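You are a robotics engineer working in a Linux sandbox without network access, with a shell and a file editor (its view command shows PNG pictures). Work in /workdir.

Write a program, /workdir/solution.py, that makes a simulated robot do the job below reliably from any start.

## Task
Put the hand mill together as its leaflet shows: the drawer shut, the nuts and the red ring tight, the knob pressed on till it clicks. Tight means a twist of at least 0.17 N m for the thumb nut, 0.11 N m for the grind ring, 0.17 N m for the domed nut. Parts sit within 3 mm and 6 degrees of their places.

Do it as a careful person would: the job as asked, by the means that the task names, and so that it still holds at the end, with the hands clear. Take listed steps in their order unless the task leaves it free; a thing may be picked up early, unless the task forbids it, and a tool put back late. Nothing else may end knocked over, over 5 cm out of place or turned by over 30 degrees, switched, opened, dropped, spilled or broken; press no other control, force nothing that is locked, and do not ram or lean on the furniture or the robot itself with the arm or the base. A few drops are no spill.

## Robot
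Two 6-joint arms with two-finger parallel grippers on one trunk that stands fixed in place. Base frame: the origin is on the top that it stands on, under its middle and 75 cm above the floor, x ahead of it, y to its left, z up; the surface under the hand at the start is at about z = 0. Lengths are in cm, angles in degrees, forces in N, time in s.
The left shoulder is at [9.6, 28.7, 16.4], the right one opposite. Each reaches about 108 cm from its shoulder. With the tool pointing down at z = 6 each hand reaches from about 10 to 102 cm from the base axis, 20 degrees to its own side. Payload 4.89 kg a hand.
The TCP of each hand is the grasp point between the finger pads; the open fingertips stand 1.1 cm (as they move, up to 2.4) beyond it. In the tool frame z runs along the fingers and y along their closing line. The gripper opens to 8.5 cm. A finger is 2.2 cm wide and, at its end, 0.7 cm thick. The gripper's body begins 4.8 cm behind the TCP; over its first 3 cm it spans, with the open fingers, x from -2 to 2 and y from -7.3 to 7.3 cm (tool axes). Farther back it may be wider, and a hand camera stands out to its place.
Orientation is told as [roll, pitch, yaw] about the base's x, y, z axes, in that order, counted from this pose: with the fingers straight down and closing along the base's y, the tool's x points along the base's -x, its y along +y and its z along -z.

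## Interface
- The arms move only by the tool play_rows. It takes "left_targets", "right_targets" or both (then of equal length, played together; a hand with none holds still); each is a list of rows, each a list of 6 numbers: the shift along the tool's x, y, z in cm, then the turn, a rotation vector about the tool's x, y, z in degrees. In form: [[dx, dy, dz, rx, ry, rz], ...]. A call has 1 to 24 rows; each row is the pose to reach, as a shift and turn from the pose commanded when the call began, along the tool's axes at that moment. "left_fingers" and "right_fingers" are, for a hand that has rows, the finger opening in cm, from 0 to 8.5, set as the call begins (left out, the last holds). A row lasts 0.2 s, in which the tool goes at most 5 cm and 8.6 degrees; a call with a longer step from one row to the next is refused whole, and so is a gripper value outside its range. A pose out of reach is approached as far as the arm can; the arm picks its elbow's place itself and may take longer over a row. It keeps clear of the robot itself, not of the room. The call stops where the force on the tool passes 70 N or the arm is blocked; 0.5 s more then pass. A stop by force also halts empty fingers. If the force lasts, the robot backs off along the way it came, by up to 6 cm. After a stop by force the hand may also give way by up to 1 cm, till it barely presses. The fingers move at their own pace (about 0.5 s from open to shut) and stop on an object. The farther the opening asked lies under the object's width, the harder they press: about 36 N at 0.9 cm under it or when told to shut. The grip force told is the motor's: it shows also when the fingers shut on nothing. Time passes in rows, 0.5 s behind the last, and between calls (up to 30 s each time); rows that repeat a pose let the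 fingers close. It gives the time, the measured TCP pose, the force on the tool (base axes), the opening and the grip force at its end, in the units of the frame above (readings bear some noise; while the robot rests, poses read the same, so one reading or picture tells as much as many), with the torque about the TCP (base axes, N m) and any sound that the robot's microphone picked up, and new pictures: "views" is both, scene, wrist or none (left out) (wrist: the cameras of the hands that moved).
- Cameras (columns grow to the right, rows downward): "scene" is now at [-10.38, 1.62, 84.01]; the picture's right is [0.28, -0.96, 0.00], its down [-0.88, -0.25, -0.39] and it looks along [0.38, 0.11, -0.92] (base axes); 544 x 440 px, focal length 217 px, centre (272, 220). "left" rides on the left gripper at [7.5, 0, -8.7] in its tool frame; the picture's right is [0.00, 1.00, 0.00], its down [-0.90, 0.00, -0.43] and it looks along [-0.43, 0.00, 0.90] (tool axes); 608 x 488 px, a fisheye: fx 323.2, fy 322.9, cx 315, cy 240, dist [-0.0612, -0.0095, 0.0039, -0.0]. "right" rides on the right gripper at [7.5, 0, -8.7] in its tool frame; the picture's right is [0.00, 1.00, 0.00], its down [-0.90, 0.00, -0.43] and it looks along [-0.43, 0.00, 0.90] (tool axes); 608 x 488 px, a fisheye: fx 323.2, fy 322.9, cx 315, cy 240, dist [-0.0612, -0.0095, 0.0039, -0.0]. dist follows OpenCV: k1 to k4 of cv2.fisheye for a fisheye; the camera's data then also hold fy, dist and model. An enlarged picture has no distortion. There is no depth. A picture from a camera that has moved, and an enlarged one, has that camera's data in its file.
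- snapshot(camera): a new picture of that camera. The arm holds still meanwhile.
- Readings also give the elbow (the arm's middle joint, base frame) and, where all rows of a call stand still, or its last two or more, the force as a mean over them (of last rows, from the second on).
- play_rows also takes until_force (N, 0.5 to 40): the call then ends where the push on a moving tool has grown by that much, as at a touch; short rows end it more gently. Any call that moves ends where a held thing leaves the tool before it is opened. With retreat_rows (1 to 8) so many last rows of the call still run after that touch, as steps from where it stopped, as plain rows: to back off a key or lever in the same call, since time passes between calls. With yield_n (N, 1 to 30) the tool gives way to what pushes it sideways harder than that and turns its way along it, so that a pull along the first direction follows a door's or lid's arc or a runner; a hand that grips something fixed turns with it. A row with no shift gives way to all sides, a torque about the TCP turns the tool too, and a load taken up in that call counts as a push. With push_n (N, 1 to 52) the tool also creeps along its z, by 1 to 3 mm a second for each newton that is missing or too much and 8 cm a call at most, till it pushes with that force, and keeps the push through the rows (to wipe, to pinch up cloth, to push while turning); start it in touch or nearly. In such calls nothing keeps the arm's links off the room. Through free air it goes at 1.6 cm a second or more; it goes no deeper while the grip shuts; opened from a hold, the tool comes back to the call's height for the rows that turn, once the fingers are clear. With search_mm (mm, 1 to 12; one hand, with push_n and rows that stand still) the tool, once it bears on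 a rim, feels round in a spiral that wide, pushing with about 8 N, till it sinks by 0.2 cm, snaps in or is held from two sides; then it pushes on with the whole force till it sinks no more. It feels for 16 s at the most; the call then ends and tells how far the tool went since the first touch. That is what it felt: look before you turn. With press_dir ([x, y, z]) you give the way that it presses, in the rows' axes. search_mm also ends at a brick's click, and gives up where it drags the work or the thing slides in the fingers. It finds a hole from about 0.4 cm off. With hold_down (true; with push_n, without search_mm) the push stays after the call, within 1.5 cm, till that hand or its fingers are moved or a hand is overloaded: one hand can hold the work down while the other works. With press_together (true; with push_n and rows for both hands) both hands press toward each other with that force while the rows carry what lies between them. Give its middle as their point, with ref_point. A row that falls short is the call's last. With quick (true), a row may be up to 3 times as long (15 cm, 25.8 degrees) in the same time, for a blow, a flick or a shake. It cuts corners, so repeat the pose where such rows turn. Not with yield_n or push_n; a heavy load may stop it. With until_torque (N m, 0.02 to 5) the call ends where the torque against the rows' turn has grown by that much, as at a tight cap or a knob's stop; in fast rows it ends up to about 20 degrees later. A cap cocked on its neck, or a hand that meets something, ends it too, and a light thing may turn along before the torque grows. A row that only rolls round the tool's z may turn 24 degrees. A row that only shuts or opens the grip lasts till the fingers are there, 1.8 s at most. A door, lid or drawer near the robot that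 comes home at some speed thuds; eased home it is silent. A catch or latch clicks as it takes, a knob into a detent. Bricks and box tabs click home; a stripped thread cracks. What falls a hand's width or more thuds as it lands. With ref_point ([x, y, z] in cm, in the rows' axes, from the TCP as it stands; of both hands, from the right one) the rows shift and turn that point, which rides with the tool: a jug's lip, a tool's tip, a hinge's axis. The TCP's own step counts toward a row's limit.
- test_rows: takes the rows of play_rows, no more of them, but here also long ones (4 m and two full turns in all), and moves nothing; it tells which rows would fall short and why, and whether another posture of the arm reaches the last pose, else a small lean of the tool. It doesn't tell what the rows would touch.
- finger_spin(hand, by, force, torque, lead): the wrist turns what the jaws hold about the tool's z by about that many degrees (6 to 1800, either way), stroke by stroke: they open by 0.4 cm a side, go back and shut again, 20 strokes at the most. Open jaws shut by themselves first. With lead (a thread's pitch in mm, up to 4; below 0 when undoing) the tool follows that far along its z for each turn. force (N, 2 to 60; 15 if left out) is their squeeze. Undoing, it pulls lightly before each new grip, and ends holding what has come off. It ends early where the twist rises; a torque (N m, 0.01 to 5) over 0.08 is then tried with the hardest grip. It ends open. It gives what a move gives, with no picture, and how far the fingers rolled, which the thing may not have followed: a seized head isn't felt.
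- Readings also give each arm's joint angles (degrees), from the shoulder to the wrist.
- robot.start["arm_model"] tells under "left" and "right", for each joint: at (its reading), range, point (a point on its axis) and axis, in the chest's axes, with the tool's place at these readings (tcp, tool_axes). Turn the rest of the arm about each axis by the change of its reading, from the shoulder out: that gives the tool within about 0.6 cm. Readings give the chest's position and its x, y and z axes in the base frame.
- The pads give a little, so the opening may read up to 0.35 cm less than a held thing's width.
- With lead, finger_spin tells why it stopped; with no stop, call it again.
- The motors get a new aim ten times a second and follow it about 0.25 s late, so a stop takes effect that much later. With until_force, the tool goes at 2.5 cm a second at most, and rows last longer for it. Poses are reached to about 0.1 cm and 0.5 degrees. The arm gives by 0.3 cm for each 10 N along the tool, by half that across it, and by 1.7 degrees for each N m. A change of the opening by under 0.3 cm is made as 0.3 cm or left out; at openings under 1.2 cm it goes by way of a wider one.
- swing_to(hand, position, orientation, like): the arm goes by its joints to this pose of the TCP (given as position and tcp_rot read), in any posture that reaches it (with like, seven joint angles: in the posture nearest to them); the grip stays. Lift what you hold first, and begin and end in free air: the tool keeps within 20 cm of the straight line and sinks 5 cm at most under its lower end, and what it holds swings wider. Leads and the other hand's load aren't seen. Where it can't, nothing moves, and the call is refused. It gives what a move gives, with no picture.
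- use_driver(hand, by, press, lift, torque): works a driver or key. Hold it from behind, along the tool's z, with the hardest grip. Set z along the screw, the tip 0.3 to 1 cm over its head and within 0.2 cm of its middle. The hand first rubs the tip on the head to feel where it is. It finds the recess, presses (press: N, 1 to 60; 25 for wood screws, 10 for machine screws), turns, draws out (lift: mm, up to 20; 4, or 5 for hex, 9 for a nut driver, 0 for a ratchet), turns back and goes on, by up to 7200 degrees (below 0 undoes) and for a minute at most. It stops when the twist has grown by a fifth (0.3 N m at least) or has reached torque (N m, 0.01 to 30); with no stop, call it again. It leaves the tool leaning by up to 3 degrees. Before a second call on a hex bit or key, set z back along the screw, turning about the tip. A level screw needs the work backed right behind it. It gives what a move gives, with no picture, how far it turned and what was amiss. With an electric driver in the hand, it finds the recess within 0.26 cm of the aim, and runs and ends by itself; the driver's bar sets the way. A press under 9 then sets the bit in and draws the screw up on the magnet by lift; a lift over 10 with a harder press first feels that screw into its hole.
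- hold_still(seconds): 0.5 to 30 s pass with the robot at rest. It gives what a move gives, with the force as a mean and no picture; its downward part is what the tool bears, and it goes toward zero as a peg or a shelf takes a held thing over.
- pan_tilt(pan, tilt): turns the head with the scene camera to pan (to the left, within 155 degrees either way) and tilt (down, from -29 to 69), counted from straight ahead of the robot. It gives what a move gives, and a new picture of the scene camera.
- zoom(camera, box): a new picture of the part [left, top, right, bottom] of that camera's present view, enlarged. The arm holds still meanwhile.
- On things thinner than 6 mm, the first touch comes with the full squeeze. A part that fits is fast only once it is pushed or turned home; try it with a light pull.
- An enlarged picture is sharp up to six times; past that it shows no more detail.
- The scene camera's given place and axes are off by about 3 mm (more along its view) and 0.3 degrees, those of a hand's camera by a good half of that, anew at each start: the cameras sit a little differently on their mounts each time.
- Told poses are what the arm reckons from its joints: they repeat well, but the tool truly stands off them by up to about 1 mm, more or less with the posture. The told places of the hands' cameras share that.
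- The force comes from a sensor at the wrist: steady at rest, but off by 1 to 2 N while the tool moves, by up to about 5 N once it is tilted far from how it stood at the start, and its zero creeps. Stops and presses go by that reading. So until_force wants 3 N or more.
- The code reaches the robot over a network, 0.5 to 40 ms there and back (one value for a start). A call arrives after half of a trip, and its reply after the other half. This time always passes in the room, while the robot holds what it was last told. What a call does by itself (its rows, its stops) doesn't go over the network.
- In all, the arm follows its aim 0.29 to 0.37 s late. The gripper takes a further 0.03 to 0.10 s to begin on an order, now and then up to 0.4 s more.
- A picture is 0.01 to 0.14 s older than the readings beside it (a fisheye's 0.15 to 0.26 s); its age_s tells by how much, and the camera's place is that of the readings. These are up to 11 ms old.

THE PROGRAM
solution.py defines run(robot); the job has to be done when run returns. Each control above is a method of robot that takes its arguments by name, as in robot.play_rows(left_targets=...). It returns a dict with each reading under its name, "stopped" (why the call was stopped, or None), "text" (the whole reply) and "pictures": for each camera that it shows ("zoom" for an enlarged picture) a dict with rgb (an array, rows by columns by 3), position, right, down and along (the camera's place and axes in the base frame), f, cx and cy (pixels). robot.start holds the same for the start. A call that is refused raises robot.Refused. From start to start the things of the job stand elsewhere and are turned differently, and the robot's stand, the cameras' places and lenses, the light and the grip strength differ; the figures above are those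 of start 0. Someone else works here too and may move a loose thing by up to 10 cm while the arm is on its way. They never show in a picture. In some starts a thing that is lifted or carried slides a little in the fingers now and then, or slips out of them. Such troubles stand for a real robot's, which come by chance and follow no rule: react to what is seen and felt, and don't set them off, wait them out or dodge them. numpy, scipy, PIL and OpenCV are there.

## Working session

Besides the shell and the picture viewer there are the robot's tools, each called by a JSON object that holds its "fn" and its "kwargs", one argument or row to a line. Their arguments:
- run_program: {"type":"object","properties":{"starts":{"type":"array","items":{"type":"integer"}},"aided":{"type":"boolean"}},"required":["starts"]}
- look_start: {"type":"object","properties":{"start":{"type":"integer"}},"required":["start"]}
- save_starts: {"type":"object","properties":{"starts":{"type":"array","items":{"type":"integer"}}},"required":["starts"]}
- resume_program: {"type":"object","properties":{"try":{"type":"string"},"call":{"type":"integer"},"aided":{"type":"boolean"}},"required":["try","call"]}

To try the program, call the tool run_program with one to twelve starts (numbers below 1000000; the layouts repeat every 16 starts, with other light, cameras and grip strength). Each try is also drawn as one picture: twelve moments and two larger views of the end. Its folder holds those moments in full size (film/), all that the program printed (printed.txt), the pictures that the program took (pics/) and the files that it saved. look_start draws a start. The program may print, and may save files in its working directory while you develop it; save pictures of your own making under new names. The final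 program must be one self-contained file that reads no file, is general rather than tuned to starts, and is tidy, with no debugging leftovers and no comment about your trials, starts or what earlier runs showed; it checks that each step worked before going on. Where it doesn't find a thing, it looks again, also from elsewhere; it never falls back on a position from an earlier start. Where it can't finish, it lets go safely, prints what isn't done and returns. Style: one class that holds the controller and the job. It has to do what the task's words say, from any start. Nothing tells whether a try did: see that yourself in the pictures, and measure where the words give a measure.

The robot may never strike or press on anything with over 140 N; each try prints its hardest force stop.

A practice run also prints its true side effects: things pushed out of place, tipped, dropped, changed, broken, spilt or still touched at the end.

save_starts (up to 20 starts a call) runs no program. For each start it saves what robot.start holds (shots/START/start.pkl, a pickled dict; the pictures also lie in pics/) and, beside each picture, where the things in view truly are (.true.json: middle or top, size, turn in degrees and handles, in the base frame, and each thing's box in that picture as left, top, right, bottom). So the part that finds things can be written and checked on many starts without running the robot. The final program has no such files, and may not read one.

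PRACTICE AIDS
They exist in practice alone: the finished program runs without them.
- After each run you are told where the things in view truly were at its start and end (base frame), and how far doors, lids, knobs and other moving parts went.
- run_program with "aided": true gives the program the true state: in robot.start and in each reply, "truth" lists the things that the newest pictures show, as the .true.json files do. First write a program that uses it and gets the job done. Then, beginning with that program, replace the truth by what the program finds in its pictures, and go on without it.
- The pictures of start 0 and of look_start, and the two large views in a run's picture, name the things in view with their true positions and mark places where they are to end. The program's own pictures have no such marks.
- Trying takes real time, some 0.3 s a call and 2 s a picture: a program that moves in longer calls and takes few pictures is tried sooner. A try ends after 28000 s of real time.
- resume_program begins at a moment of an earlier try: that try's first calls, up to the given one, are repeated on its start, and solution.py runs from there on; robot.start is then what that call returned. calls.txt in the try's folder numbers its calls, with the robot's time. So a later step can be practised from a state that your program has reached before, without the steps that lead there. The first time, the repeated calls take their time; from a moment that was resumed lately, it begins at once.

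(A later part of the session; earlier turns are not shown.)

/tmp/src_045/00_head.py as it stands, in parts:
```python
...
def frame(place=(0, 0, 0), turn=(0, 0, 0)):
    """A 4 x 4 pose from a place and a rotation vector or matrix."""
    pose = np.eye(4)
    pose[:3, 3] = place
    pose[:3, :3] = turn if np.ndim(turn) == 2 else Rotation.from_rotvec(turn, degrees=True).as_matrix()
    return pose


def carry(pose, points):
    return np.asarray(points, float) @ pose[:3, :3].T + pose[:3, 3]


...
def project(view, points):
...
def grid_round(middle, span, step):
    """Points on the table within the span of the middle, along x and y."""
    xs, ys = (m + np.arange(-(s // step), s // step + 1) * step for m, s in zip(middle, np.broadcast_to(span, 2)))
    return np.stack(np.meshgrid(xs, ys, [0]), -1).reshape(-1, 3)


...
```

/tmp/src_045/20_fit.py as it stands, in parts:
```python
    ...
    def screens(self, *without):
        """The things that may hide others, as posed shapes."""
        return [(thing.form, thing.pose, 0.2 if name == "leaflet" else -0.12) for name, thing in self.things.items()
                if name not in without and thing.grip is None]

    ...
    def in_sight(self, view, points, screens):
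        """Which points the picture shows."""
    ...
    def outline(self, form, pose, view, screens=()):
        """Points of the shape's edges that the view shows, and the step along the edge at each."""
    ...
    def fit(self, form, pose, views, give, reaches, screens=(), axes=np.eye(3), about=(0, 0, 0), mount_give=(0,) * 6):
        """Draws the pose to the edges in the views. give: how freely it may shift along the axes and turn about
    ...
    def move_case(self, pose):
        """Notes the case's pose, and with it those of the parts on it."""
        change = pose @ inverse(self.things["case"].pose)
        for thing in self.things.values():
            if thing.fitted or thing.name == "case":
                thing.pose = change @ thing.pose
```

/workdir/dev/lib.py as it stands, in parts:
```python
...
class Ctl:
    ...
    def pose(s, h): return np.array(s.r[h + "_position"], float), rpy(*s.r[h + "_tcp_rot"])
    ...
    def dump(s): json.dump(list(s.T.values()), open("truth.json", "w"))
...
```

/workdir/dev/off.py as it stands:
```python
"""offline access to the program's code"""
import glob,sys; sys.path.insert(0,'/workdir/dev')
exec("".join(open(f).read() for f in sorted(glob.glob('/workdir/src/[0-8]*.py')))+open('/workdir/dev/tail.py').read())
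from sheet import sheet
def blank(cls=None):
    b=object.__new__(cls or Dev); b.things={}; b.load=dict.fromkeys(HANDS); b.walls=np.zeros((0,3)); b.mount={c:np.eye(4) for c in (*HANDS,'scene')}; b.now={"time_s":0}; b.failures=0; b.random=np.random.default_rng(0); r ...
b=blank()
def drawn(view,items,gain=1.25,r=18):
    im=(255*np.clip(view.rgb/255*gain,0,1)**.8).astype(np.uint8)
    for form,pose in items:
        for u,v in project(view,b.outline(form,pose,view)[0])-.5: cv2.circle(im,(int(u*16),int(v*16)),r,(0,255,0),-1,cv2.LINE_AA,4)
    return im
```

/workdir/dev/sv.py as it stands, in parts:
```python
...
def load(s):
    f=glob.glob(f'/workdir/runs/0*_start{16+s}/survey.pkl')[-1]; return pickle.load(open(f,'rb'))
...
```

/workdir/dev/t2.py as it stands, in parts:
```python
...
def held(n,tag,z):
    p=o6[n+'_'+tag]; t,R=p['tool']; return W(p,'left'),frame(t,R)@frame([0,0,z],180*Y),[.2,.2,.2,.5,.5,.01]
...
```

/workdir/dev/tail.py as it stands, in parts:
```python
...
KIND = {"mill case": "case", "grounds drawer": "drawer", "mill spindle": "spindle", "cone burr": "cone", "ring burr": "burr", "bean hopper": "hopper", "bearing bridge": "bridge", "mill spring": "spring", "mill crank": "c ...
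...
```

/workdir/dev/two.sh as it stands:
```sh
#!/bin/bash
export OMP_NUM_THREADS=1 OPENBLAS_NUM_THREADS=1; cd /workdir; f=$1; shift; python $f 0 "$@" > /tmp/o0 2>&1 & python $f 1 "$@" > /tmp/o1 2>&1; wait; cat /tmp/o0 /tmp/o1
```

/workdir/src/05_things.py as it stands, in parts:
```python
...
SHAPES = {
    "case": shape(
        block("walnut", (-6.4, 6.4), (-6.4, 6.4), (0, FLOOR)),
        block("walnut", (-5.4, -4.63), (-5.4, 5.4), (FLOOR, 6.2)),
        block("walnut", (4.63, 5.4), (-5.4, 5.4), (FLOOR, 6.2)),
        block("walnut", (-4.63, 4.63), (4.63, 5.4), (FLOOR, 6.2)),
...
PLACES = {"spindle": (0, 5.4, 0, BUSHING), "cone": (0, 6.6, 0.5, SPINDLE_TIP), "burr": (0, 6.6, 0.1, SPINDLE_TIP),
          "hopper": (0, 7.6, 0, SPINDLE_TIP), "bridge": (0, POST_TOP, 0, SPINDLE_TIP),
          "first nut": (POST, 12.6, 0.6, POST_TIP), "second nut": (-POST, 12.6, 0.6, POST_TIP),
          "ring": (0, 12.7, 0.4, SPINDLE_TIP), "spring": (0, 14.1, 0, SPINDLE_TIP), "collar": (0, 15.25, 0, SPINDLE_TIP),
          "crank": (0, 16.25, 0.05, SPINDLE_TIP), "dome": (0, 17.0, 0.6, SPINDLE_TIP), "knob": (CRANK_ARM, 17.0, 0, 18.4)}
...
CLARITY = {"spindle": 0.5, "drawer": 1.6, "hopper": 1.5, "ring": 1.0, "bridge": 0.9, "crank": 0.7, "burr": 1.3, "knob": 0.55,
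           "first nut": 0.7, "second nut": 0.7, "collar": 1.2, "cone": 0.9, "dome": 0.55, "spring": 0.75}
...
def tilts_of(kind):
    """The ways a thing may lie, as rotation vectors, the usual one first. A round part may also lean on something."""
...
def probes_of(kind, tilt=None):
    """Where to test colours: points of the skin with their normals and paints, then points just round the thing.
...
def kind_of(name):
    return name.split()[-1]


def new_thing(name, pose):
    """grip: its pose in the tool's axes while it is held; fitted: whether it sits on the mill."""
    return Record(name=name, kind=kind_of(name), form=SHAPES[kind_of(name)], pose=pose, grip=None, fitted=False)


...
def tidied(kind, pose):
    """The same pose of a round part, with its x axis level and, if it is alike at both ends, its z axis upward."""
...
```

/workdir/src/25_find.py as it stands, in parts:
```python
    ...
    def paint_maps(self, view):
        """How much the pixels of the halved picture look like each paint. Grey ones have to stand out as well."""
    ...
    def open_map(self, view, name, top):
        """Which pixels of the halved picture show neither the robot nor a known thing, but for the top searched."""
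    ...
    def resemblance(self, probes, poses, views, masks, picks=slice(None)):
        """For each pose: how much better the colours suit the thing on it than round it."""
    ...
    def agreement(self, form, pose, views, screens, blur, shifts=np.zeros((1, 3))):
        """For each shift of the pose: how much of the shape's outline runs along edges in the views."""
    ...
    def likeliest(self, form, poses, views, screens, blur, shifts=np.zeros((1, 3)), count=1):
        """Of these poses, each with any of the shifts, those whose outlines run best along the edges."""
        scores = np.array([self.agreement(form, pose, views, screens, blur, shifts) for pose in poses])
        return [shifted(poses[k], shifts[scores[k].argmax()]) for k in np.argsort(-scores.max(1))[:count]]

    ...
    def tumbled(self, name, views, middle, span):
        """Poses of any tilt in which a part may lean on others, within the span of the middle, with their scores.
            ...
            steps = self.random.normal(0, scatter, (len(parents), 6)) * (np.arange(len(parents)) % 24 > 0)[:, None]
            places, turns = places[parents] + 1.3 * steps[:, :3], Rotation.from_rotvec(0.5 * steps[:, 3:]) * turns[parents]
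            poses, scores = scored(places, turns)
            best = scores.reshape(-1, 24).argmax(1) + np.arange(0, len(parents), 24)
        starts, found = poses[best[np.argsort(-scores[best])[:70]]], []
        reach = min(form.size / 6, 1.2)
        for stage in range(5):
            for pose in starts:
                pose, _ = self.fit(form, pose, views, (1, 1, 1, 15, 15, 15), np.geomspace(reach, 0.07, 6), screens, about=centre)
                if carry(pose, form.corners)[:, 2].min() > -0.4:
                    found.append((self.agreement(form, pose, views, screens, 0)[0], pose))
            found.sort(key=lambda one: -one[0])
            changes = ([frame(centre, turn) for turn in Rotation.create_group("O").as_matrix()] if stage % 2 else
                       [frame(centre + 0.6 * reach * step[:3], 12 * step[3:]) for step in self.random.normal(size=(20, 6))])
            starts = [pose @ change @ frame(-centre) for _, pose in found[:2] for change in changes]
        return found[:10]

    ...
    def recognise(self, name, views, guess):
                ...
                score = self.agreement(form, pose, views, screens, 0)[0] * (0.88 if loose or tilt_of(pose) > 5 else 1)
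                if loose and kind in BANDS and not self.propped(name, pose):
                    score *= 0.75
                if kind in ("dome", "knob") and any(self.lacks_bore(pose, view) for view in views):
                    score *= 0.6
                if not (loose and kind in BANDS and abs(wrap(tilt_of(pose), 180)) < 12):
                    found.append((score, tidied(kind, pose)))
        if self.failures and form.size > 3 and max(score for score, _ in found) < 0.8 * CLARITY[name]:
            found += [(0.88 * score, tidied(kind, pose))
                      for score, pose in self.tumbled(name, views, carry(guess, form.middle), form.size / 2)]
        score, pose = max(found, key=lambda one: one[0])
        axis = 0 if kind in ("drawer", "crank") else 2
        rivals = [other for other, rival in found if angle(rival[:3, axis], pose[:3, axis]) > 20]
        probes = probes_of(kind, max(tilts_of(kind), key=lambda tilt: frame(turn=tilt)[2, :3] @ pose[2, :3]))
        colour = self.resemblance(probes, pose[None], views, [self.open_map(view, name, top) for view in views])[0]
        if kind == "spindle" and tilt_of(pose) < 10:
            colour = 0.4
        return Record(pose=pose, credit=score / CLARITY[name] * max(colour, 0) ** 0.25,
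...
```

```bash
cd /workdir && python - <<'E'
import sys
sys.path.insert(0,'/workdir/dev'); from ed import *
sub('src/25_find.py','''                pose, _ = self.fit(form, pose, views, (1, 1, 1, 15, 15, 15), np.geomspace(reach, 0.07, 6), screens, about=centre)
                if carry(pose, form.corners)[:, 2].min() > -0.4:
                    found.append((self.agreement(form, pose, views, screens, 0)[0], pose))''','''                pose, share = self.fit(form, pose, views, (1, 1, 1, 15, 15, 15), np.geomspace(reach, 0.07, 6), screens, about=centre)
                if carry(pose, form.corners)[:, 2].min() > -0.4:
                    found.append((self.agreement(form, pose, views, screens, 0)[0] * share / 0.55, pose))''')
sub('src/25_find.py','''            found += [(0.88 * score, tidied(kind, pose))
''','''            found += [(score, tidied(kind, pose))
''')
E
cat > dev/seat.py <<'E'
"""is a part seen on its seat? positives and negatives from the mill views"""
exec(open('/workdir/dev/off.py').read())
b.say=lambda *a:None
rows={}
for d in sorted(glob.glob('/workdir/runs/044_start*'))[int(sys.argv[1])::2]:
    for f in sorted(glob.glob(d+'/dbg/*mill_case.pkl')):
        D=pickle.load(open(f,'rb')); V=D['views']
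        b.things={n:new_thing(n,p) for n,p in D['things'].items()}; b.crank_yaw=0
        on=[n for n in PLACES if n in b.things and b.things[n].pose[2,3]>5]
        for n in on+['case']: b.things[n].fitted=True
        b.move_case(D['pose'])
        nxt=list(PLACES)[len(on)] if len(on)<13 else None
        for name,pos in [(on[-1] if on else None,True),(nxt,False)]:
            if name is None or name in('crank','knob'): continue
            form=SHAPES[kind_of(name)]; x,seat,above,_=PLACES[name]; start=b.things['case'].pose@frame((x,0,seat)); screens=b.screens(name)
            for v in V: v.held={k:(Record(**vars(h[0])),h[1],h[2]) for k,h in v.held.items()}
            if len(b.outline(form,start,V[0],screens)[0])<25: continue
            shifts=np.vstack([grid_round((0,0),.21,.07)+z*Z for z in np.arange(-.1,above+.15,.1)])
            p,=b.likeliest(form,[start],V,screens,.03,shifts)
            p,share=b.fit(form,p,V,(.05,.05,.05,1,1,0),(.08,.06),screens)
            sc=b.agreement(form,p,V,screens,0)[0]/CLARITY[name]
            P=probes_of(kind_of(name)); pts=carry(p,P.points[P.on]); v=V[0]
            seen=b.in_sight(v,pts,[*screens,(form,p,-.015),*v.held.values()])
            u=(project(v,pts[seen])/2).astype(int); col=b.paint_maps(v)[P.paints[P.on][seen],u[:,1],u[:,0]].mean() if seen.any() else 0
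            rows.setdefault((kind_of(name),pos),[]).append((share,sc,col))
pickle.dump(rows,open(f'/tmp/seat{sys.argv[1]}.pkl','wb'))
E
dev/two.sh dev/seat.py | tail; python - <<'E'
import pickle,numpy as np
np.set_printoptions(suppress=True,precision=2)
A,B=(pickle.load(open(f'/tmp/seat{k}.pkl','rb')) for k in (0,1))
for k in sorted(set(A)|set(B)):
    r=np.array(A.get(k,[])+B.get(k,[]),float); print(k,len(r),*[np.percentile(r[:,i],[0,50,100]) for i in range(3)])
E
```

```text
('bridge', False) 12 [0.18 0.22 0.32] [0.01 0.05 0.09] [0.14 0.22 0.35]
('bridge', True) 11 [0.65 0.76 0.8 ] [0.47 0.68 0.9 ] [0.23 0.33 0.39]
('burr', False) 11 [0.24 0.31 0.41] [0.08 0.56 0.63] [0.01 0.04 0.08]
('burr', True) 10 [0.49 0.59 0.7 ] [0.72 0.84 0.9 ] [0.12 0.17 0.23]
('collar', False) 11 [0.17 0.26 0.36] [0.34 0.52 0.67] [0.01 0.01 0.03]
('collar', True) 22 [0.65 0.74 0.8 ] [0.63 1.   1.08] [0.22 0.47 0.64]
('cone', False) 11 [0.23 0.29 0.46] [-0.19  0.06  0.19] [0.07 0.2  0.4 ]
('cone', True) 10 [0.57 0.68 0.73] [0.4  0.58 0.73] [0.3  0.4  0.51]
('dome', False) 11 [0.26 0.34 0.44] [0.3  0.62 0.9 ] [0.14 0.22 0.35]
('dome', True) 12 [0.63 0.74 0.85] [0.88 1.32 1.49] [0.3  0.45 0.59]
('hopper', False) 10 [0.01 0.02 0.04] [-0.2  -0.16 -0.1 ] [0.08 0.09 0.13]
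('hopper', True) 12 [0.96 0.98 0.99] [0.76 0.83 0.94] [0.14 0.66 0.79]
('nut', False) 22 [0.07 0.21 0.35] [-0.33  0.32  0.57] [0.   0.   0.01]
('nut', True) 22 [0.37 0.57 0.91] [1.2 1.4 1.6] [0.09 0.41 0.56]
('ring', False) 11 [0.15 0.27 0.36] [-0.05  0.2   0.39] [0.   0.01 0.01]
('ring', True) 11 [0.58 0.69 0.74] [0.86 1.   1.09] [0.32 0.47 0.7 ]
('spindle', False) 30 [0.02 0.14 0.39] [-0.35 -0.16  0.03] [0.01 0.09 0.43]
('spindle', True) 11 [0.62 0.73 0.82] [0.2  0.27 0.35] [0.18 0.29 0.57]
('spring', False) 11 [0.18 0.3  0.37] [0.42 0.69 0.88] [0.   0.02 0.05]
('spring', True) 11 [0.5  0.67 0.74] [0.89 1.19 1.4 ] [0.29 0.44 0.59]
```

```bash
cd /workdir && for k in knob crank cone burr spring; do echo $k $(grep -h "lowered $k" runs/044_start*/log.txt | awk '{print $5}' | head -30); done; grep -h " crank crank" runs/044_start*/log.txt | sed -E 's/ +/ /g; s/moved.*\| true err//' | cut -c1-130 | head -8; grep -h " press " runs/044_start82/log.txt | cut -c1-110
```

```text
knob -0.39 -0.38 0.07 0.79 -0.23 0.66 -0.29 0.27 0.27 0.27 0.34 0.34 0.34 -0.52 -0.22 0.20 0.81 0.00 -0.33 -0.28 -0.38 0.65 -0.29
crank -0.14 -0.04 -0.04 0.11 -0.03 -0.03 0.10 -0.06 -0.05 -0.07 -0.01 0.01 0.02 -0.05
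cone -0.42 -0.47 0.04 -0.42 -0.42 -0.48 -0.51 0.07 -0.47 -0.34 -0.41 -0.50 -0.39
burr 0.43 0.27 0.24 0.41 0.35 0.35 0.25 0.26 0.26 -0.06 0.37 0.32 0.32 0.23 0.23 0.23 -0.05 0.37 0.23 0.22 0.32 -0.03 -0.02 0.24 0.19 0.00 0.38 -0.01
spring -0.06 -0.04 0.01 -0.04 -0.07 -0.05 -0.07 1.01 -0.06 -0.05 0.00 -0.02 -0.04
#504 1154s/1284 crank crank [26.83 14.36 16.20 y49.2 t0.0] share 0.41  [ 0.08 0.27 -0.6 ] yaw 49 tilt 12
#570 1310s/1441 crank crank [26.88 14.41 16.27 y44.7 t0.2] share 0.55  [ 0.03 0.22 -0.08] yaw 44 tilt 1
#542 1256s/1421 crank crank [39.08 17.27 16.21 y-172.0 t0.1] share 0.48  [-0.17 -0.06 -0.61] yaw -172 tilt 11
#604 1398s/1583 crank crank [38.91 17.29 16.25 y-176.3 t0.2] share 0.70  [ 0.04 0.05 -0.04] yaw -176 tilt 0
#589 1279s/1419 crank crank [44.15 16.16 16.24 y-124.8 t0.0] share 0.41  [ 0.34 -0.16 -0.64] yaw -120 tilt 11
#667 1452s/1591 crank crank [44.30 16.26 16.23 y-128.7 t0.1] share 0.72  [-0.02 -0.01 -0.03] yaw -129 tilt 0
#636 1477s/1611 crank crank [38.05 9.59 16.27 y-147.1 t0.1] share 0.55  [ 0.02 -0.11 -0.67] yaw -147 tilt 11
#710 1634s/1759 crank crank [38.17 9.57 16.25 y-151.0 t0.2] share 0.70  [-0.08 -0. -0.04] yaw -151 tilt 0
#559 1296s/1431 STEP 17 press the knob on
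#575 1318s/1451 press [32.34, 19.81, 19.69] [0.1, -0.1, 49.1] F [1.3, 0.6, 1.8] T [0.01, 0.05, -0.01] o 2.77 3
#576 1319s/1452 press [32.37, 19.85, 19.61] [0.1, -0.1, 49.1] F [1.4, 0.6, 3.0] T [0.01, 0.07, 0.01] o 2.77 33
#577 1320s/1455 press [32.33, 19.88, 19.57] [0.1, -0.2, 49.1] F [2.3, 1.5, 3.3] T [0.03, 0.04, 0.0] o 2.77 33.
#578 1321s/1457 press [32.35, 19.9, 19.46] [0.1, -0.2, 49.1] F [1.4, 1.3, 5.2] T [0.02, -0.06, 0.01] o 2.77 32
#579 1322s/1459 press [32.37, 19.88, 19.43] [0.2, -0.3, 49.1] F [2.2, 2.0, 5.3] T [0.09, 0.01, 0.01] o 2.77 32
#580 1323s/1461 press [32.36, 19.92, 19.36] [0.2, -0.3, 49.1] F [1.8, 1.2, 6.6] T [0.05, 0.0, 0.01] o 2.77 33.
#581 1324s/1462 press [32.38, 19.91, 19.24] [0.2, -0.4, 49.1] F [1.8, 2.0, 7.3] T [0.08, 0.01, 0.01] o 2.77 32
#582 1325s/1464 press [32.43, 19.89, 19.15] [0.2, -0.4, 49.1] F [2.5, 2.8, 8.5] T [0.03, 0.03, 0.01] o 2.77 32
#583 1326s/1466 press [32.43, 19.89, 19.12] [0.2, -0.5, 49.1] F [4.3, 4.0, 9.3] T [0.03, 0.02, 0.01] o 2.77 32
#584 1328s/1468 press [32.42, 19.89, 19.08] [0.2, -0.5, 49.1] F [4.4, 4.0, 10.6] T [0.09, -0.01, 0.01] o 2.77 
#585 1328s/1472 press [32.48, 19.95, 18.97] [0.3, -0.6, 49.1] F [5.4, 4.8, 11.1] T [0.1, 0.06, 0.03] o 2.77 32
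```

```bash
cd /workdir && cat > dev/tum3.py <<'E'
"""tumbled() for small parts: junk credits"""
exec(open('/workdir/dev/off.py').read())
b.say=lambda *a:None; b.failures=0
rows={}
fs=[f for f in sorted(glob.glob('/workdir/runs/04[045]_*/dbg/*judge_*.pkl')) if not any(k in f for k in('drawer','hopper','bridge','spindle'))]
for f in fs[int(sys.argv[1])::2]:
    d=pickle.load(open(f,'rb')); name=d['name']; k=kind_of(name); form=SHAPES[k]
    t=[t for t in d['truth'] if KIND.get(t['name'])==k and np.linalg.norm((carry(d['guess'],form.middle)-t['centre'])[:2])<4]
    key=(k,bool(t))
    if len(rows.setdefault(key,[]))>=(1 if t else 5): continue
    b.things={n:new_thing(n,p) for n,p in d['things'].items()}; V=d['views']
    F=b.tumbled(name,V,carry(d['guess'],form.middle),max(form.size/2,1.5))
    if not F: continue
    s,p=F[0]; col=b.resemblance(probes_of(k,max(tilts_of(k), key=lambda tilt: frame(turn=tilt)[2, :3] @ p[2, :3])),p[None],V,[b.open_map(v,name,'case') for v in V])[0]
    rows[key].append(f"{s/CLARITY[name]*max(col,0)**.25:.2f}({d['found'].credit:.2f})")
for k in sorted(rows): print(k,*rows[k])
E
time dev/two.sh dev/tum3.py | sort | tail -40
```

```text
('burr', True) 1.12(0.81)
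('burr', True) 1.17(0.55)
('collar', True) 1.07(0.80)
('collar', True) 1.34(0.71)
('cone', False) 0.05(0.01) 0.20(0.02) 0.09(0.00) 0.04(0.00) 0.09(0.10)
('cone', False) 0.05(0.11) 0.41(0.00) 0.37(0.00) 0.03(0.00) 0.02(0.02)
('cone', True) 0.09(0.61)
('cone', True) 0.11(0.72)
('crank', False) 0.00(0.00)
('crank', False) 0.43(0.00) 0.07(0.00)
('crank', True) 1.20(0.88)
('crank', True) 1.53(1.11)
('dome', False) 0.17(0.18) 0.25(0.23) 0.23(0.30) 0.11(0.26) 0.12(0.15)
('dome', False) 0.43(0.21) 0.37(0.42) 0.18(0.31) 0.21(0.35) 0.29(0.00)
('dome', True) 0.60(0.61)
('dome', True) 0.79(0.42)
('knob', True) 0.71(0.55)
('knob', True) 1.08(0.80)
('nut', False) 0.16(0.00) 0.11(0.19) 0.13(0.18) 0.12(0.00) 0.10(0.12)
('nut', False) 0.39(0.21) 0.12(0.06) 0.13(0.15) 0.10(0.11) 0.11(0.13)
('nut', True) 0.76(0.58)
('nut', True) 0.98(0.71)
('ring', True) 1.07(0.63)
('ring', True) 1.12(0.80)
('spring', False) 0.07(0.00) 0.48(0.31) 0.42(0.46) 0.26(0.14) 0.21(0.11)
('spring', False) 0.17(0.20) 0.43(0.42) 0.21(0.28) 0.26(0.12) 0.35(0.09)
('spring', True) 1.59(0.89)
('spring', True) 1.66(1.09)
real	4m13.742s
user	7m39.723s
sys	0m18.363s
```

```bash
cd /workdir && ls && wc -l src/*.py dev/*.py | tail -60 && df -h . | tail -1
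```

```text
dev
pics
runs
shots
solution.py
src
start0
   141 src/60_job.py
    19 dev/cand.py
    22 dev/common.py
     7 dev/dbg.py
    33 dev/dims.py
    29 dev/e1.py
    12 dev/e10.py
    17 dev/e2.py
     7 dev/e3.py
     9 dev/e4.py
    27 dev/e5.py
    19 dev/e6.py
     6 dev/e7.py
     7 dev/e8.py
     7 dev/e9.py
     4 dev/ed.py
    23 dev/exp.py
     8 dev/final.py
    15 dev/hold.py
    71 dev/lib.py
    18 dev/map.py
    37 dev/mock.py
    12 dev/off.py
    31 dev/rec.py
    26 dev/seat.py
    28 dev/sheet.py
     8 dev/slides.py
    25 dev/sv.py
    48 dev/t0.py
    25 dev/t1.py
    23 dev/t10.py
    23 dev/t11.py
    15 dev/t12.py
    13 dev/t13.py
    12 dev/t14.py
    14 dev/t15.py
     8 dev/t16.py
     6 dev/t17.py
    14 dev/t18.py
    20 dev/t19.py
    47 dev/t2.py
    16 dev/t20.py
    13 dev/t21.py
     9 dev/t22.py
    12 dev/t23.py
    13 dev/t24.py
    21 dev/t3.py
     5 dev/t4.py
    11 dev/t5.py
    19 dev/t6.py
    29 dev/t7.py
     4 dev/t8.py
     6 dev/t9.py
   103 dev/tail.py
    19 dev/tum.py
    18 dev/tum2.py
    16 dev/tum3.py
    88 dev/vis0.py
    13 dev/x.py
  3311 total
/dev/vda        252G   23G   59G  28% /
```

```bash
cd /workdir && cat src/00_head.py src/03_arm.py
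```

```text
"""Assembles the hand mill: drawer, spindle, burrs, hopper, bridge, nuts, ring, spring, collar, crank, knob.

Every thing is modelled as a few convex solids. The same solids are matched to the edges in the
pictures, tell what hides what, and keep the arms clear. Lengths are in cm, angles in degrees.
"""
import functools
import itertools
from types import SimpleNamespace as Record

import cv2
import numpy as np
from scipy.spatial import ConvexHull, cKDTree
from scipy.spatial.transform import Rotation

X, Y, Z = np.eye(3)
HANDS = ("left", "right")
inverse = np.linalg.inv


# ------------------------------------------------------------------ poses and cameras
def unit(v):
    v = np.asarray(v, float)
    return v / (np.linalg.norm(v, axis=-1, keepdims=True) + 1e-12)


def dot(a, b):
    return (a * b).sum(-1)


def frame(place=(0, 0, 0), turn=(0, 0, 0)):
    """A 4 x 4 pose from a place and a rotation vector or matrix."""
    pose = np.eye(4)
    pose[:3, 3] = place
    pose[:3, :3] = turn if np.ndim(turn) == 2 else Rotation.from_rotvec(turn, degrees=True).as_matrix()
    return pose


def carry(pose, points):
    return np.asarray(points, float) @ pose[:3, :3].T + pose[:3, 3]


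def shifted(pose, by):
    return frame(by) @ pose


def turned(pose, turn, about):
    return frame(about, turn) @ frame(-np.asarray(about, float)) @ pose


def turn_of(pose):
    return Rotation.from_matrix(pose[:3, :3]).as_rotvec(degrees=True)


def between(start, end, share):
    step = inverse(start) @ end
    return start @ frame(share * step[:3, 3], share * turn_of(step))


def gap(one, two):
    """How far two poses are apart, in cm and in degrees."""
    step = inverse(one) @ two
    return np.linalg.norm(step[:3, 3]), np.linalg.norm(turn_of(step))


def line(start, end, step=4.0, turn=7.0):
    count = int(np.divide(gap(start, end), (step, turn)).max()) + 1
    return np.array([between(start, end, (k + 1) / count) for k in range(count)])


def yaw_of(pose):
    return np.degrees(np.arctan2(pose[1, 0], pose[0, 0]))


def flat(pose, height=0.0):
    """The pose set level at this height."""
    return frame((*pose[:2, 3], height), yaw_of(pose) * Z)


def angle(a, b):
    return np.degrees(np.arccos(np.clip(dot(unit(a), unit(b)), -1, 1)))


def wrap(degrees, period=360):
    return (degrees + period / 2) % period - period / 2


def heading(degrees):
    a = np.radians(degrees)
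    return np.stack([np.cos(a), np.sin(a), np.zeros_like(a)], -1)


def hand_pose(place, yaw, lean=0.0):
    """The tool pointing down, its camera behind it as seen along yaw, leant about the closing line."""
    return frame(place, yaw * Z) @ frame(turn=(180 + lean) * Y)


def project(view, points):
    q = (points - view.pose[:3, 3]) @ view.pose[:3, :3]
    if view.dist is None:
        gain = 1 / np.maximum(q[..., 2], 1e-3)
    else:
        r = np.hypot(q[..., 0], q[..., 1]) + 1e-9
        t = np.arctan2(r, q[..., 2])
        gain = t * np.polyval([*view.dist[::-1], 1], np.minimum(t, 1.3) ** 2) / r
    return view.centre + view.f * q[..., :2] * gain[..., None]


def sight(view, pixels):
    """Unit rays through these pixels."""
    xy = (np.asarray(pixels, float) - view.centre) / view.f
    r = np.linalg.norm(xy, axis=-1, keepdims=True) + 1e-9
    t = np.arctan(r)
    for _ in range(0 if view.dist is None else 8):
        t = r / np.polyval([*view.dist[::-1], 1], np.minimum(t, 1.3) ** 2)
    return np.concatenate([xy / r * np.sin(t), np.cos(t)], -1) @ view.pose[:3, :3].T


def at_height(view, pixels, z):
    rays, eye = sight(view, pixels), view.pose[:3, 3]
    return eye + rays * ((z - eye[2]) / np.minimum(rays[..., 2:], -1e-3))


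def sample(image, pixels):
    pixels = np.asarray(pixels - 0.5, np.float32)
    return cv2.remap(image, pixels[..., 0], pixels[..., 1], cv2.INTER_LINEAR, borderMode=cv2.BORDER_REPLICATE)


def grid_round(middle, span, step):
    """Points on the table within the span of the middle, along x and y."""
    xs, ys = (m + np.arange(-(s // step), s // step + 1) * step for m, s in zip(middle, np.broadcast_to(span, 2)))
    return np.stack(np.meshgrid(xs, ys, [0]), -1).reshape(-1, 3)


def ramp(value, low, high):
    return np.clip((value - low) / (high - low), 0, 1)


# ------------------------------------------------------------------ solids
def solid(paint, corners, edges, skin, cloud, pose=np.eye(4)):
    """Edge rows: point, step along the edge, normals of both faces, sharp. Skin rows: point, normal, area.
    The cloud covers the surface densely."""
    def posed(rows):
        rows = np.array(rows, float)
        vectors = rows[:, :-1].reshape(len(rows), -1, 3) @ pose[:3, :3].T
        vectors[:, 0] += pose[:3, 3]
        return np.column_stack([vectors.reshape(len(rows), -1), rows[:, -1]])
    corners = carry(pose, corners)
    planes = np.unique(ConvexHull(corners).equations.round(6), axis=0)
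    return Record(paint=paint, corners=corners, planes=planes, edges=posed(edges), skin=posed(skin),
                  cloud=carry(pose, cloud))


def spread(low, high, step):
    count = max(1, int(abs(high - low) / step + 0.7))
    return low + (np.arange(count) + 0.5) / count * (high - low), (high - low) / count


def lathe(paint, profile, bores=(0, 0), at=(0, 0, 0), turn=(0, 0, 0)):
    """A convex turned solid. profile: (z, radius) upward; bores: the hole's radius below and above."""
    count = 48
    out, mid = heading(np.arange(count) * 360 / count), heading((np.arange(count) + 0.5) * 360 / count)
    along = np.cross(Z, out) * 2 * np.pi / count
    slopes = [-Z[[0, 2]]] + [unit([b[0] - a[0], a[1] - b[1]]) for a, b in itertools.pairwise(profile)] + [Z[[0, 2]]]
    edges, skin = [], []

    def rows(*columns):
        return list(np.column_stack([np.broadcast_to(c, (count, np.shape(c)[-1])) for c in columns]))
    for (z, r), (a, b) in zip(profile, itertools.pairwise(slopes)):
        edges += rows(out * r + z * Z, along * r, out * a[0] + a[1] * Z, out * b[0] + b[1] * Z, [a @ b < 0.85])
    for ((z0, r0), (z1, r1)), n in zip(itertools.pairwise(profile), slopes[1:]):
        parts, step = spread(0, 1, 0.2 / np.hypot(z1 - z0, r1 - r0))
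        for s in parts:
            r, z = r0 + s * (r1 - r0), z0 + s * (z1 - z0)
            rise = (out * (r1 - r0) + (z1 - z0) * Z) * step
            edges += rows(out * r + z * Z, rise, mid * n[0] + n[1] * Z, np.roll(mid, 1, 0) * n[0] + n[1] * Z, [0])
            skin += rows(out * r + z * Z, out * n[0] + n[1] * Z, [np.linalg.norm(rise[0]) * r * np.pi / 6])[::4]
    for (z, r), bore, n in zip((profile[0], profile[-1]), bores, (-Z, Z)):
        if bore:
            edges += rows(out * bore + z * Z, along * bore, n, n, [1])
        radii, step = spread(bore, r, 0.35)
        for radius in radii:
            skin += rows(out * radius + z * Z, n, [step * radius * np.pi / 6])[::4]
    corners = np.vstack([out[::3] * r + z * Z for z, r in profile])
    return solid(paint, corners, edges, skin, [row[:3] for row in edges + skin], frame(at, turn))


def block(paint, xs, ys, zs, holes=()):
    """A box; holes: (x, y, radius) of bores along z."""
    spans, axes = np.array([xs, ys, zs], float), np.eye(3)
    step = max(0.2, np.ptp(spans, axis=1).max() / 30)
    edges, skin = [], []
    for i, j, k in ((0, 1, 2), (1, 2, 0), (2, 0, 1)):
        places, length = spread(*spans[i], step)
        for a, b in itertools.product((0, 1), repeat=2):
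            start = spans[j, a] * axes[j] + spans[k, b] * axes[k]
            edges += [[*(start + s * axes[i]), *(length * axes[i]), *((2 * a - 1) * axes[j]),
                       *((2 * b - 1) * axes[k]), 1] for s in places]
        (us, du), (vs, dv) = spread(*spans[j], 2.5 * step), spread(*spans[k], 2.5 * step)
        for a, u, v in itertools.product((0, 1), us, vs):
            point = spans[i, a] * axes[i] + u * axes[j] + v * axes[k]
            if all(np.hypot(point[0] - x, point[1] - y) > r for x, y, r in holes):
                skin.append([*point, *((2 * a - 1) * axes[i]), du * dv])
    for (x, y, r), z, out in itertools.product(holes, (0, 1), heading(np.arange(0, 360, 10))):
        edges.append([*(r * out + [x, y, zs[z]]), *(np.cross(Z, out) * r * np.pi / 18), *np.tile((2 * z - 1) * Z, 2), 1])
    grid = np.stack(np.meshgrid(*(np.linspace(a, b, int((b - a) / np.clip(0.3, step / 2, step)) + 2) for a, b in spans)), -1)
    cloud = grid[((grid == spans[:, 0]) | (grid == spans[:, 1])).any(-1)]
    for x, y, r in holes:
        cloud = cloud[np.hypot(cloud[:, 0] - x, cloud[:, 1] - y) > r]
    return solid(paint, list(itertools.product(*spans)), edges, skin, cloud)


def shape(*solids):
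    corners = np.vstack([s.corners for s in solids])
    middle = (corners.min(0) + corners.max(0)) / 2
    return Record(solids=solids, corners=corners, middle=middle, size=np.linalg.norm(corners - middle, axis=1).max(),
                  planes=np.vstack([s.planes for s in solids]), edges=np.vstack([s.edges for s in solids]),
                  firsts=np.cumsum([0] + [len(s.planes) for s in solids[:-1]]),
                  skin=np.vstack([s.skin for s in solids]), cloud=np.vstack([s.cloud for s in solids]),
                  paints=np.concatenate([[s.paint] * len(s.skin) for s in solids]))


def thinned(points, count):
    """So many of the points, spread evenly, and how far the others lie from them at most."""
    picks, gaps = [], np.full(len(points), np.inf)
    while len(picks) < count:
        picks.append(points[gaps.argmax()])
        gaps = np.minimum(gaps, np.linalg.norm(points - picks[-1], axis=1))
    return np.array(picks), gaps.max()


def distance(form, pose, points):
    """How far the points are outside the shape, at least; below 0 inside it."""
    local = (points - pose[:3, 3]) @ pose[:3, :3]
    return np.maximum.reduceat(local @ form.planes[:, :3].T + form.planes[:, 3], form.firsts, axis=-1).min(-1)


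def seamless(form):
    """The shape without the edges at which its solids join flush."""
    points, one, two = form.edges[:, :3], 0.02 * form.edges[:, 6:9], 0.02 * form.edges[:, 9:12]
    left, right, out = (distance(form, np.eye(4), points + step) < 0 for step in (one - two, two - one, one + two))
    form.edges = form.edges[out | ~(left | right)]
    return form


def hidden(form, pose, points, eye, margin=-0.015):
    """Which of the points the shape, grown by the margin, hides from the eye."""
    normals, offsets = form.planes[:, :3] @ pose[:3, :3].T, form.planes[:, 3] - margin
    near = (points - pose[:3, 3]) @ normals.T + offsets
    far = (eye - pose[:3, 3]) @ normals.T + offsets
    crossing = near / (near - far + 1e-12)
    enter = np.where(near > 0, np.where(far < 0, crossing, 2), 0)
    leave = np.where((near <= 0) & (far > 0), crossing, 1)
    return (np.maximum.reduceat(enter, form.firsts, axis=1) < np.minimum.reduceat(leave, form.firsts, axis=1)).any(1)


# ------------------------------------------------------------------ the arms, as balls
# The figures are those of the right arm; the left one is its mirror image.
SHOULDER = np.array([6.0, -42.0, 16.4])
UPPER_ARM, FOREARM, WRIST_SIDE, WRIST_OUT, HAND_LENGTH = 42.5, 39.2, 13.4, 10.0, 24.2
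JOINT_RANGE = np.array([[-60, -80, 12, -60, 18, -170], [150, 100, 158, 265, 162, 170]])
SHOULDER_BALLS, UPPER_BALLS = 14, 22
MIRROR = {"left": np.array([1, -1, 1, 1]), "right": np.ones(4)}
HAND_CAMERA = frame((7.535, 0, -8.705), -25.5 * Y) @ frame(turn=90 * Z)


def joints_for(hand, poses, slack=0):
    """The joint angles for these tool poses, elbow up; not a number where there are none within the range."""
    poses = np.asarray(poses) * np.outer(MIRROR[hand], MIRROR[hand])
    x, z = poses[..., :3, 0], poses[..., :3, 2]
    wrist = poses[..., :3, 3] - HAND_LENGTH * z - SHOULDER
    with np.errstate(invalid="ignore"):
        pan = np.arctan2(wrist[..., 1], wrist[..., 0]) - np.arcsin(WRIST_SIDE / np.hypot(wrist[..., 0], wrist[..., 1]))
        ahead, side = heading(np.degrees(pan)), heading(np.degrees(pan) + 90)
        out = unit(np.cross(z, side))
        end = wrist - WRIST_OUT * out
        far, high = dot(end, ahead), end[..., 2]
        elbow = np.arccos((far ** 2 + high ** 2 - UPPER_ARM ** 2 - FOREARM ** 2) / (2 * UPPER_ARM * FOREARM))
        lift = np.arctan2(far, high) - np.arctan2(FOREARM * np.sin(elbow), UPPER_ARM + FOREARM * np.cos(elbow))
        bend = (lift + elbow + np.arctan2(out[..., 2], dot(out, ahead)) + 1.3) % (2 * np.pi) - 1.3
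        roll = np.arctan2(dot(np.cross(x, out), z), -dot(x, out))
        joints = np.degrees(np.stack([pan, lift, elbow, bend, np.arccos(dot(z, side)), roll], -1))
    inside = ((joints > JOINT_RANGE[0] - slack) & (joints < JOINT_RANGE[1] + slack)).all(-1, keepdims=True)
    return np.where(inside, joints, np.nan)


def arm_at(hand, joints):
    """The tool poses at these joint angles, and the arm's balls (x, y, z, radius)."""
    pan, lift, elbow, bend, nod, roll = np.radians(np.moveaxis(joints, -1, 0))[..., None]
    ahead, side = heading(joints[..., 0]), heading(joints[..., 0] + 90)
    upper, lower, out = (np.sin(a) * ahead + np.cos(a) * Z for a in (lift, lift + elbow, lift + elbow - bend + np.pi / 2))
    z = np.sin(nod) * np.cross(side, out) + np.cos(nod) * side
    x = -np.cos(roll) * out - np.sin(roll) * np.cross(z, out)
    knee = SHOULDER + UPPER_ARM * upper
    end = knee + FOREARM * lower
    wrist = end + WRIST_SIDE * side + WRIST_OUT * out
    poses = np.zeros((*z.shape[:-1], 4, 4))
    poses[..., :3, :], poses[..., 3, 3] = np.stack([x, np.cross(z, x), z, wrist + HAND_LENGTH * z], -1), 1
    limbs = ((SHOULDER + 0 * side, side, 0, 16.5, 6.2), (SHOULDER + 13.8 * side, upper, 3, UPPER_ARM, 5.6),
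             (knee, side, 0, 16.5, 6.4), (knee + 0.7 * side, lower, 3, FOREARM, 4.6), (end, side, -2, 13, 4.4),
             (wrist, out, -12.5, 0, 4.4), (wrist, z, -2.5, 9, 4.2))
    balls = [np.concatenate([start + s * way, np.full_like(pan, radius)], -1) for start, way, low, high, radius in limbs
             for s in np.linspace(low, high, int((high - low) / 3) + 2)]
    return poses * np.outer(MIRROR[hand], MIRROR[hand]), np.stack(balls, -2) * MIRROR[hand]


def looking_at(target, far, yaw, lean):
    """The tool's pose that has the target so far off in the middle of its camera's view."""
    return hand_pose(target, yaw, lean) @ frame(-carry(HAND_CAMERA, far * unit([0, -0.08, 1])))


def fingertip(opening):
    """How far the fingertips stand beyond the TCP at this opening."""
    return np.sqrt(5.714 ** 2 - (opening / 2 - 0.49) ** 2) - 3.2045


def row_of_balls(start, end, radius, xs=(0,)):
    count = int(np.linalg.norm(np.subtract(end, start)) / radius) + 2
    return [[x, y, z, radius] for x in xs for y, z in np.linspace(start, end, count)]


@functools.cache
def gripper_balls(opening):
    pad, tip = opening / 2, fingertip(opening)
    knuckle = np.interp(opening, (0, 4, 8.5), (5.7, 6.3, 6.45)), np.interp(opening, (0, 4, 8.5), (-6.8, -7.9, -9.3))
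    half = np.array(
        row_of_balls((pad + 0.35, tip - 0.35), (pad + 0.35, tip - 3.7), 0.35, (-0.75, -0.25, 0.25, 0.75))
        + row_of_balls((pad + 0.8, tip - 1.3), (pad + 0.8, tip - 4.3), 0.65, (-0.3, 0.3))
        + row_of_balls((pad + 0.8, tip - 4.3), (pad + 2.65, tip - 5.2), 0.7, (-0.7, 0.7))
        + row_of_balls((pad + 2.65, tip - 5.2), knuckle, 0.7, (-0.7, 0.7))
        + row_of_balls((pad + 0.8, tip - 4.5), (1.3, -8), 0.7, (-1.3, 0, 1.3))
        + row_of_balls(knuckle, (3, -8.5), 0.8)
        + row_of_balls((0.6, -6), (2.6, -9), 1.2, (-0.9, 0.9)))
    body = (row_of_balls((0, -11.3), (0, -14), 3.9) + row_of_balls((-0.7, -8.7), (0.7, -8.7), 1.4, (-4.1,))
            + row_of_balls((0, -10.6), (0, -11), 1.9, (-3.8, 4.3, 6.1)) + row_of_balls((0, -9.7), (0, -10.6), 1.9, (8.1,)))
    return np.vstack([half, half * [1, -1, 1, 1], body])


def placed(poses, balls):
    centres = np.einsum("...ij,nj->...ni", poses[..., :3, :3], balls[:, :3]) + poses[..., None, :3, 3]
    return np.concatenate([centres, np.broadcast_to(balls[:, 3:], (*centres.shape[:-1], 1))], -1)


def apart(balls, others):
    """The least gap between two sets of balls, for each posture."""
    steps = balls[..., :, None, :3] - others[..., None, :, :3]
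    return (np.sqrt(dot(steps, steps)) - balls[..., :, None, 3] - others[..., None, :, 3]).min((-1, -2))


def covers(balls, points, eye, margin):
    """For each point and ball: whether the ball, grown by the margin, lies between the point and the eye."""
    rays, centres = points - eye, balls[:, :3] - eye
    lengths = np.linalg.norm(rays, axis=1, keepdims=True)
    along = rays @ centres.T / lengths
    nearest = np.clip(along, 0, lengths)
    return dot(centres, centres) - nearest * (2 * along - nearest) < (balls[:, 3] + margin) ** 2


def behind(balls, points, eye, margin):
    return covers(balls, points, eye, margin).any(1)


def strain(joints):
    """How awkward these postures are."""
    return (((joints - JOINT_RANGE.mean(0)) / np.ptp(JOINT_RANGE, axis=0) * 2) ** 4).sum(-1) * 0.6


OTHER = {"left": "right", "right": "left"}
BASES = np.array([[6, y, z, r] for y in (-42, 42) for z, r in ((2, 7.7), (8, 6.2), (14, 6.2), (19, 6.2))])
MAST = np.array([[x, 0, z, 4.6 if z < 18 else 3.6] for x, z in np.linspace((1, 1), (-13, 81), 21)])
```

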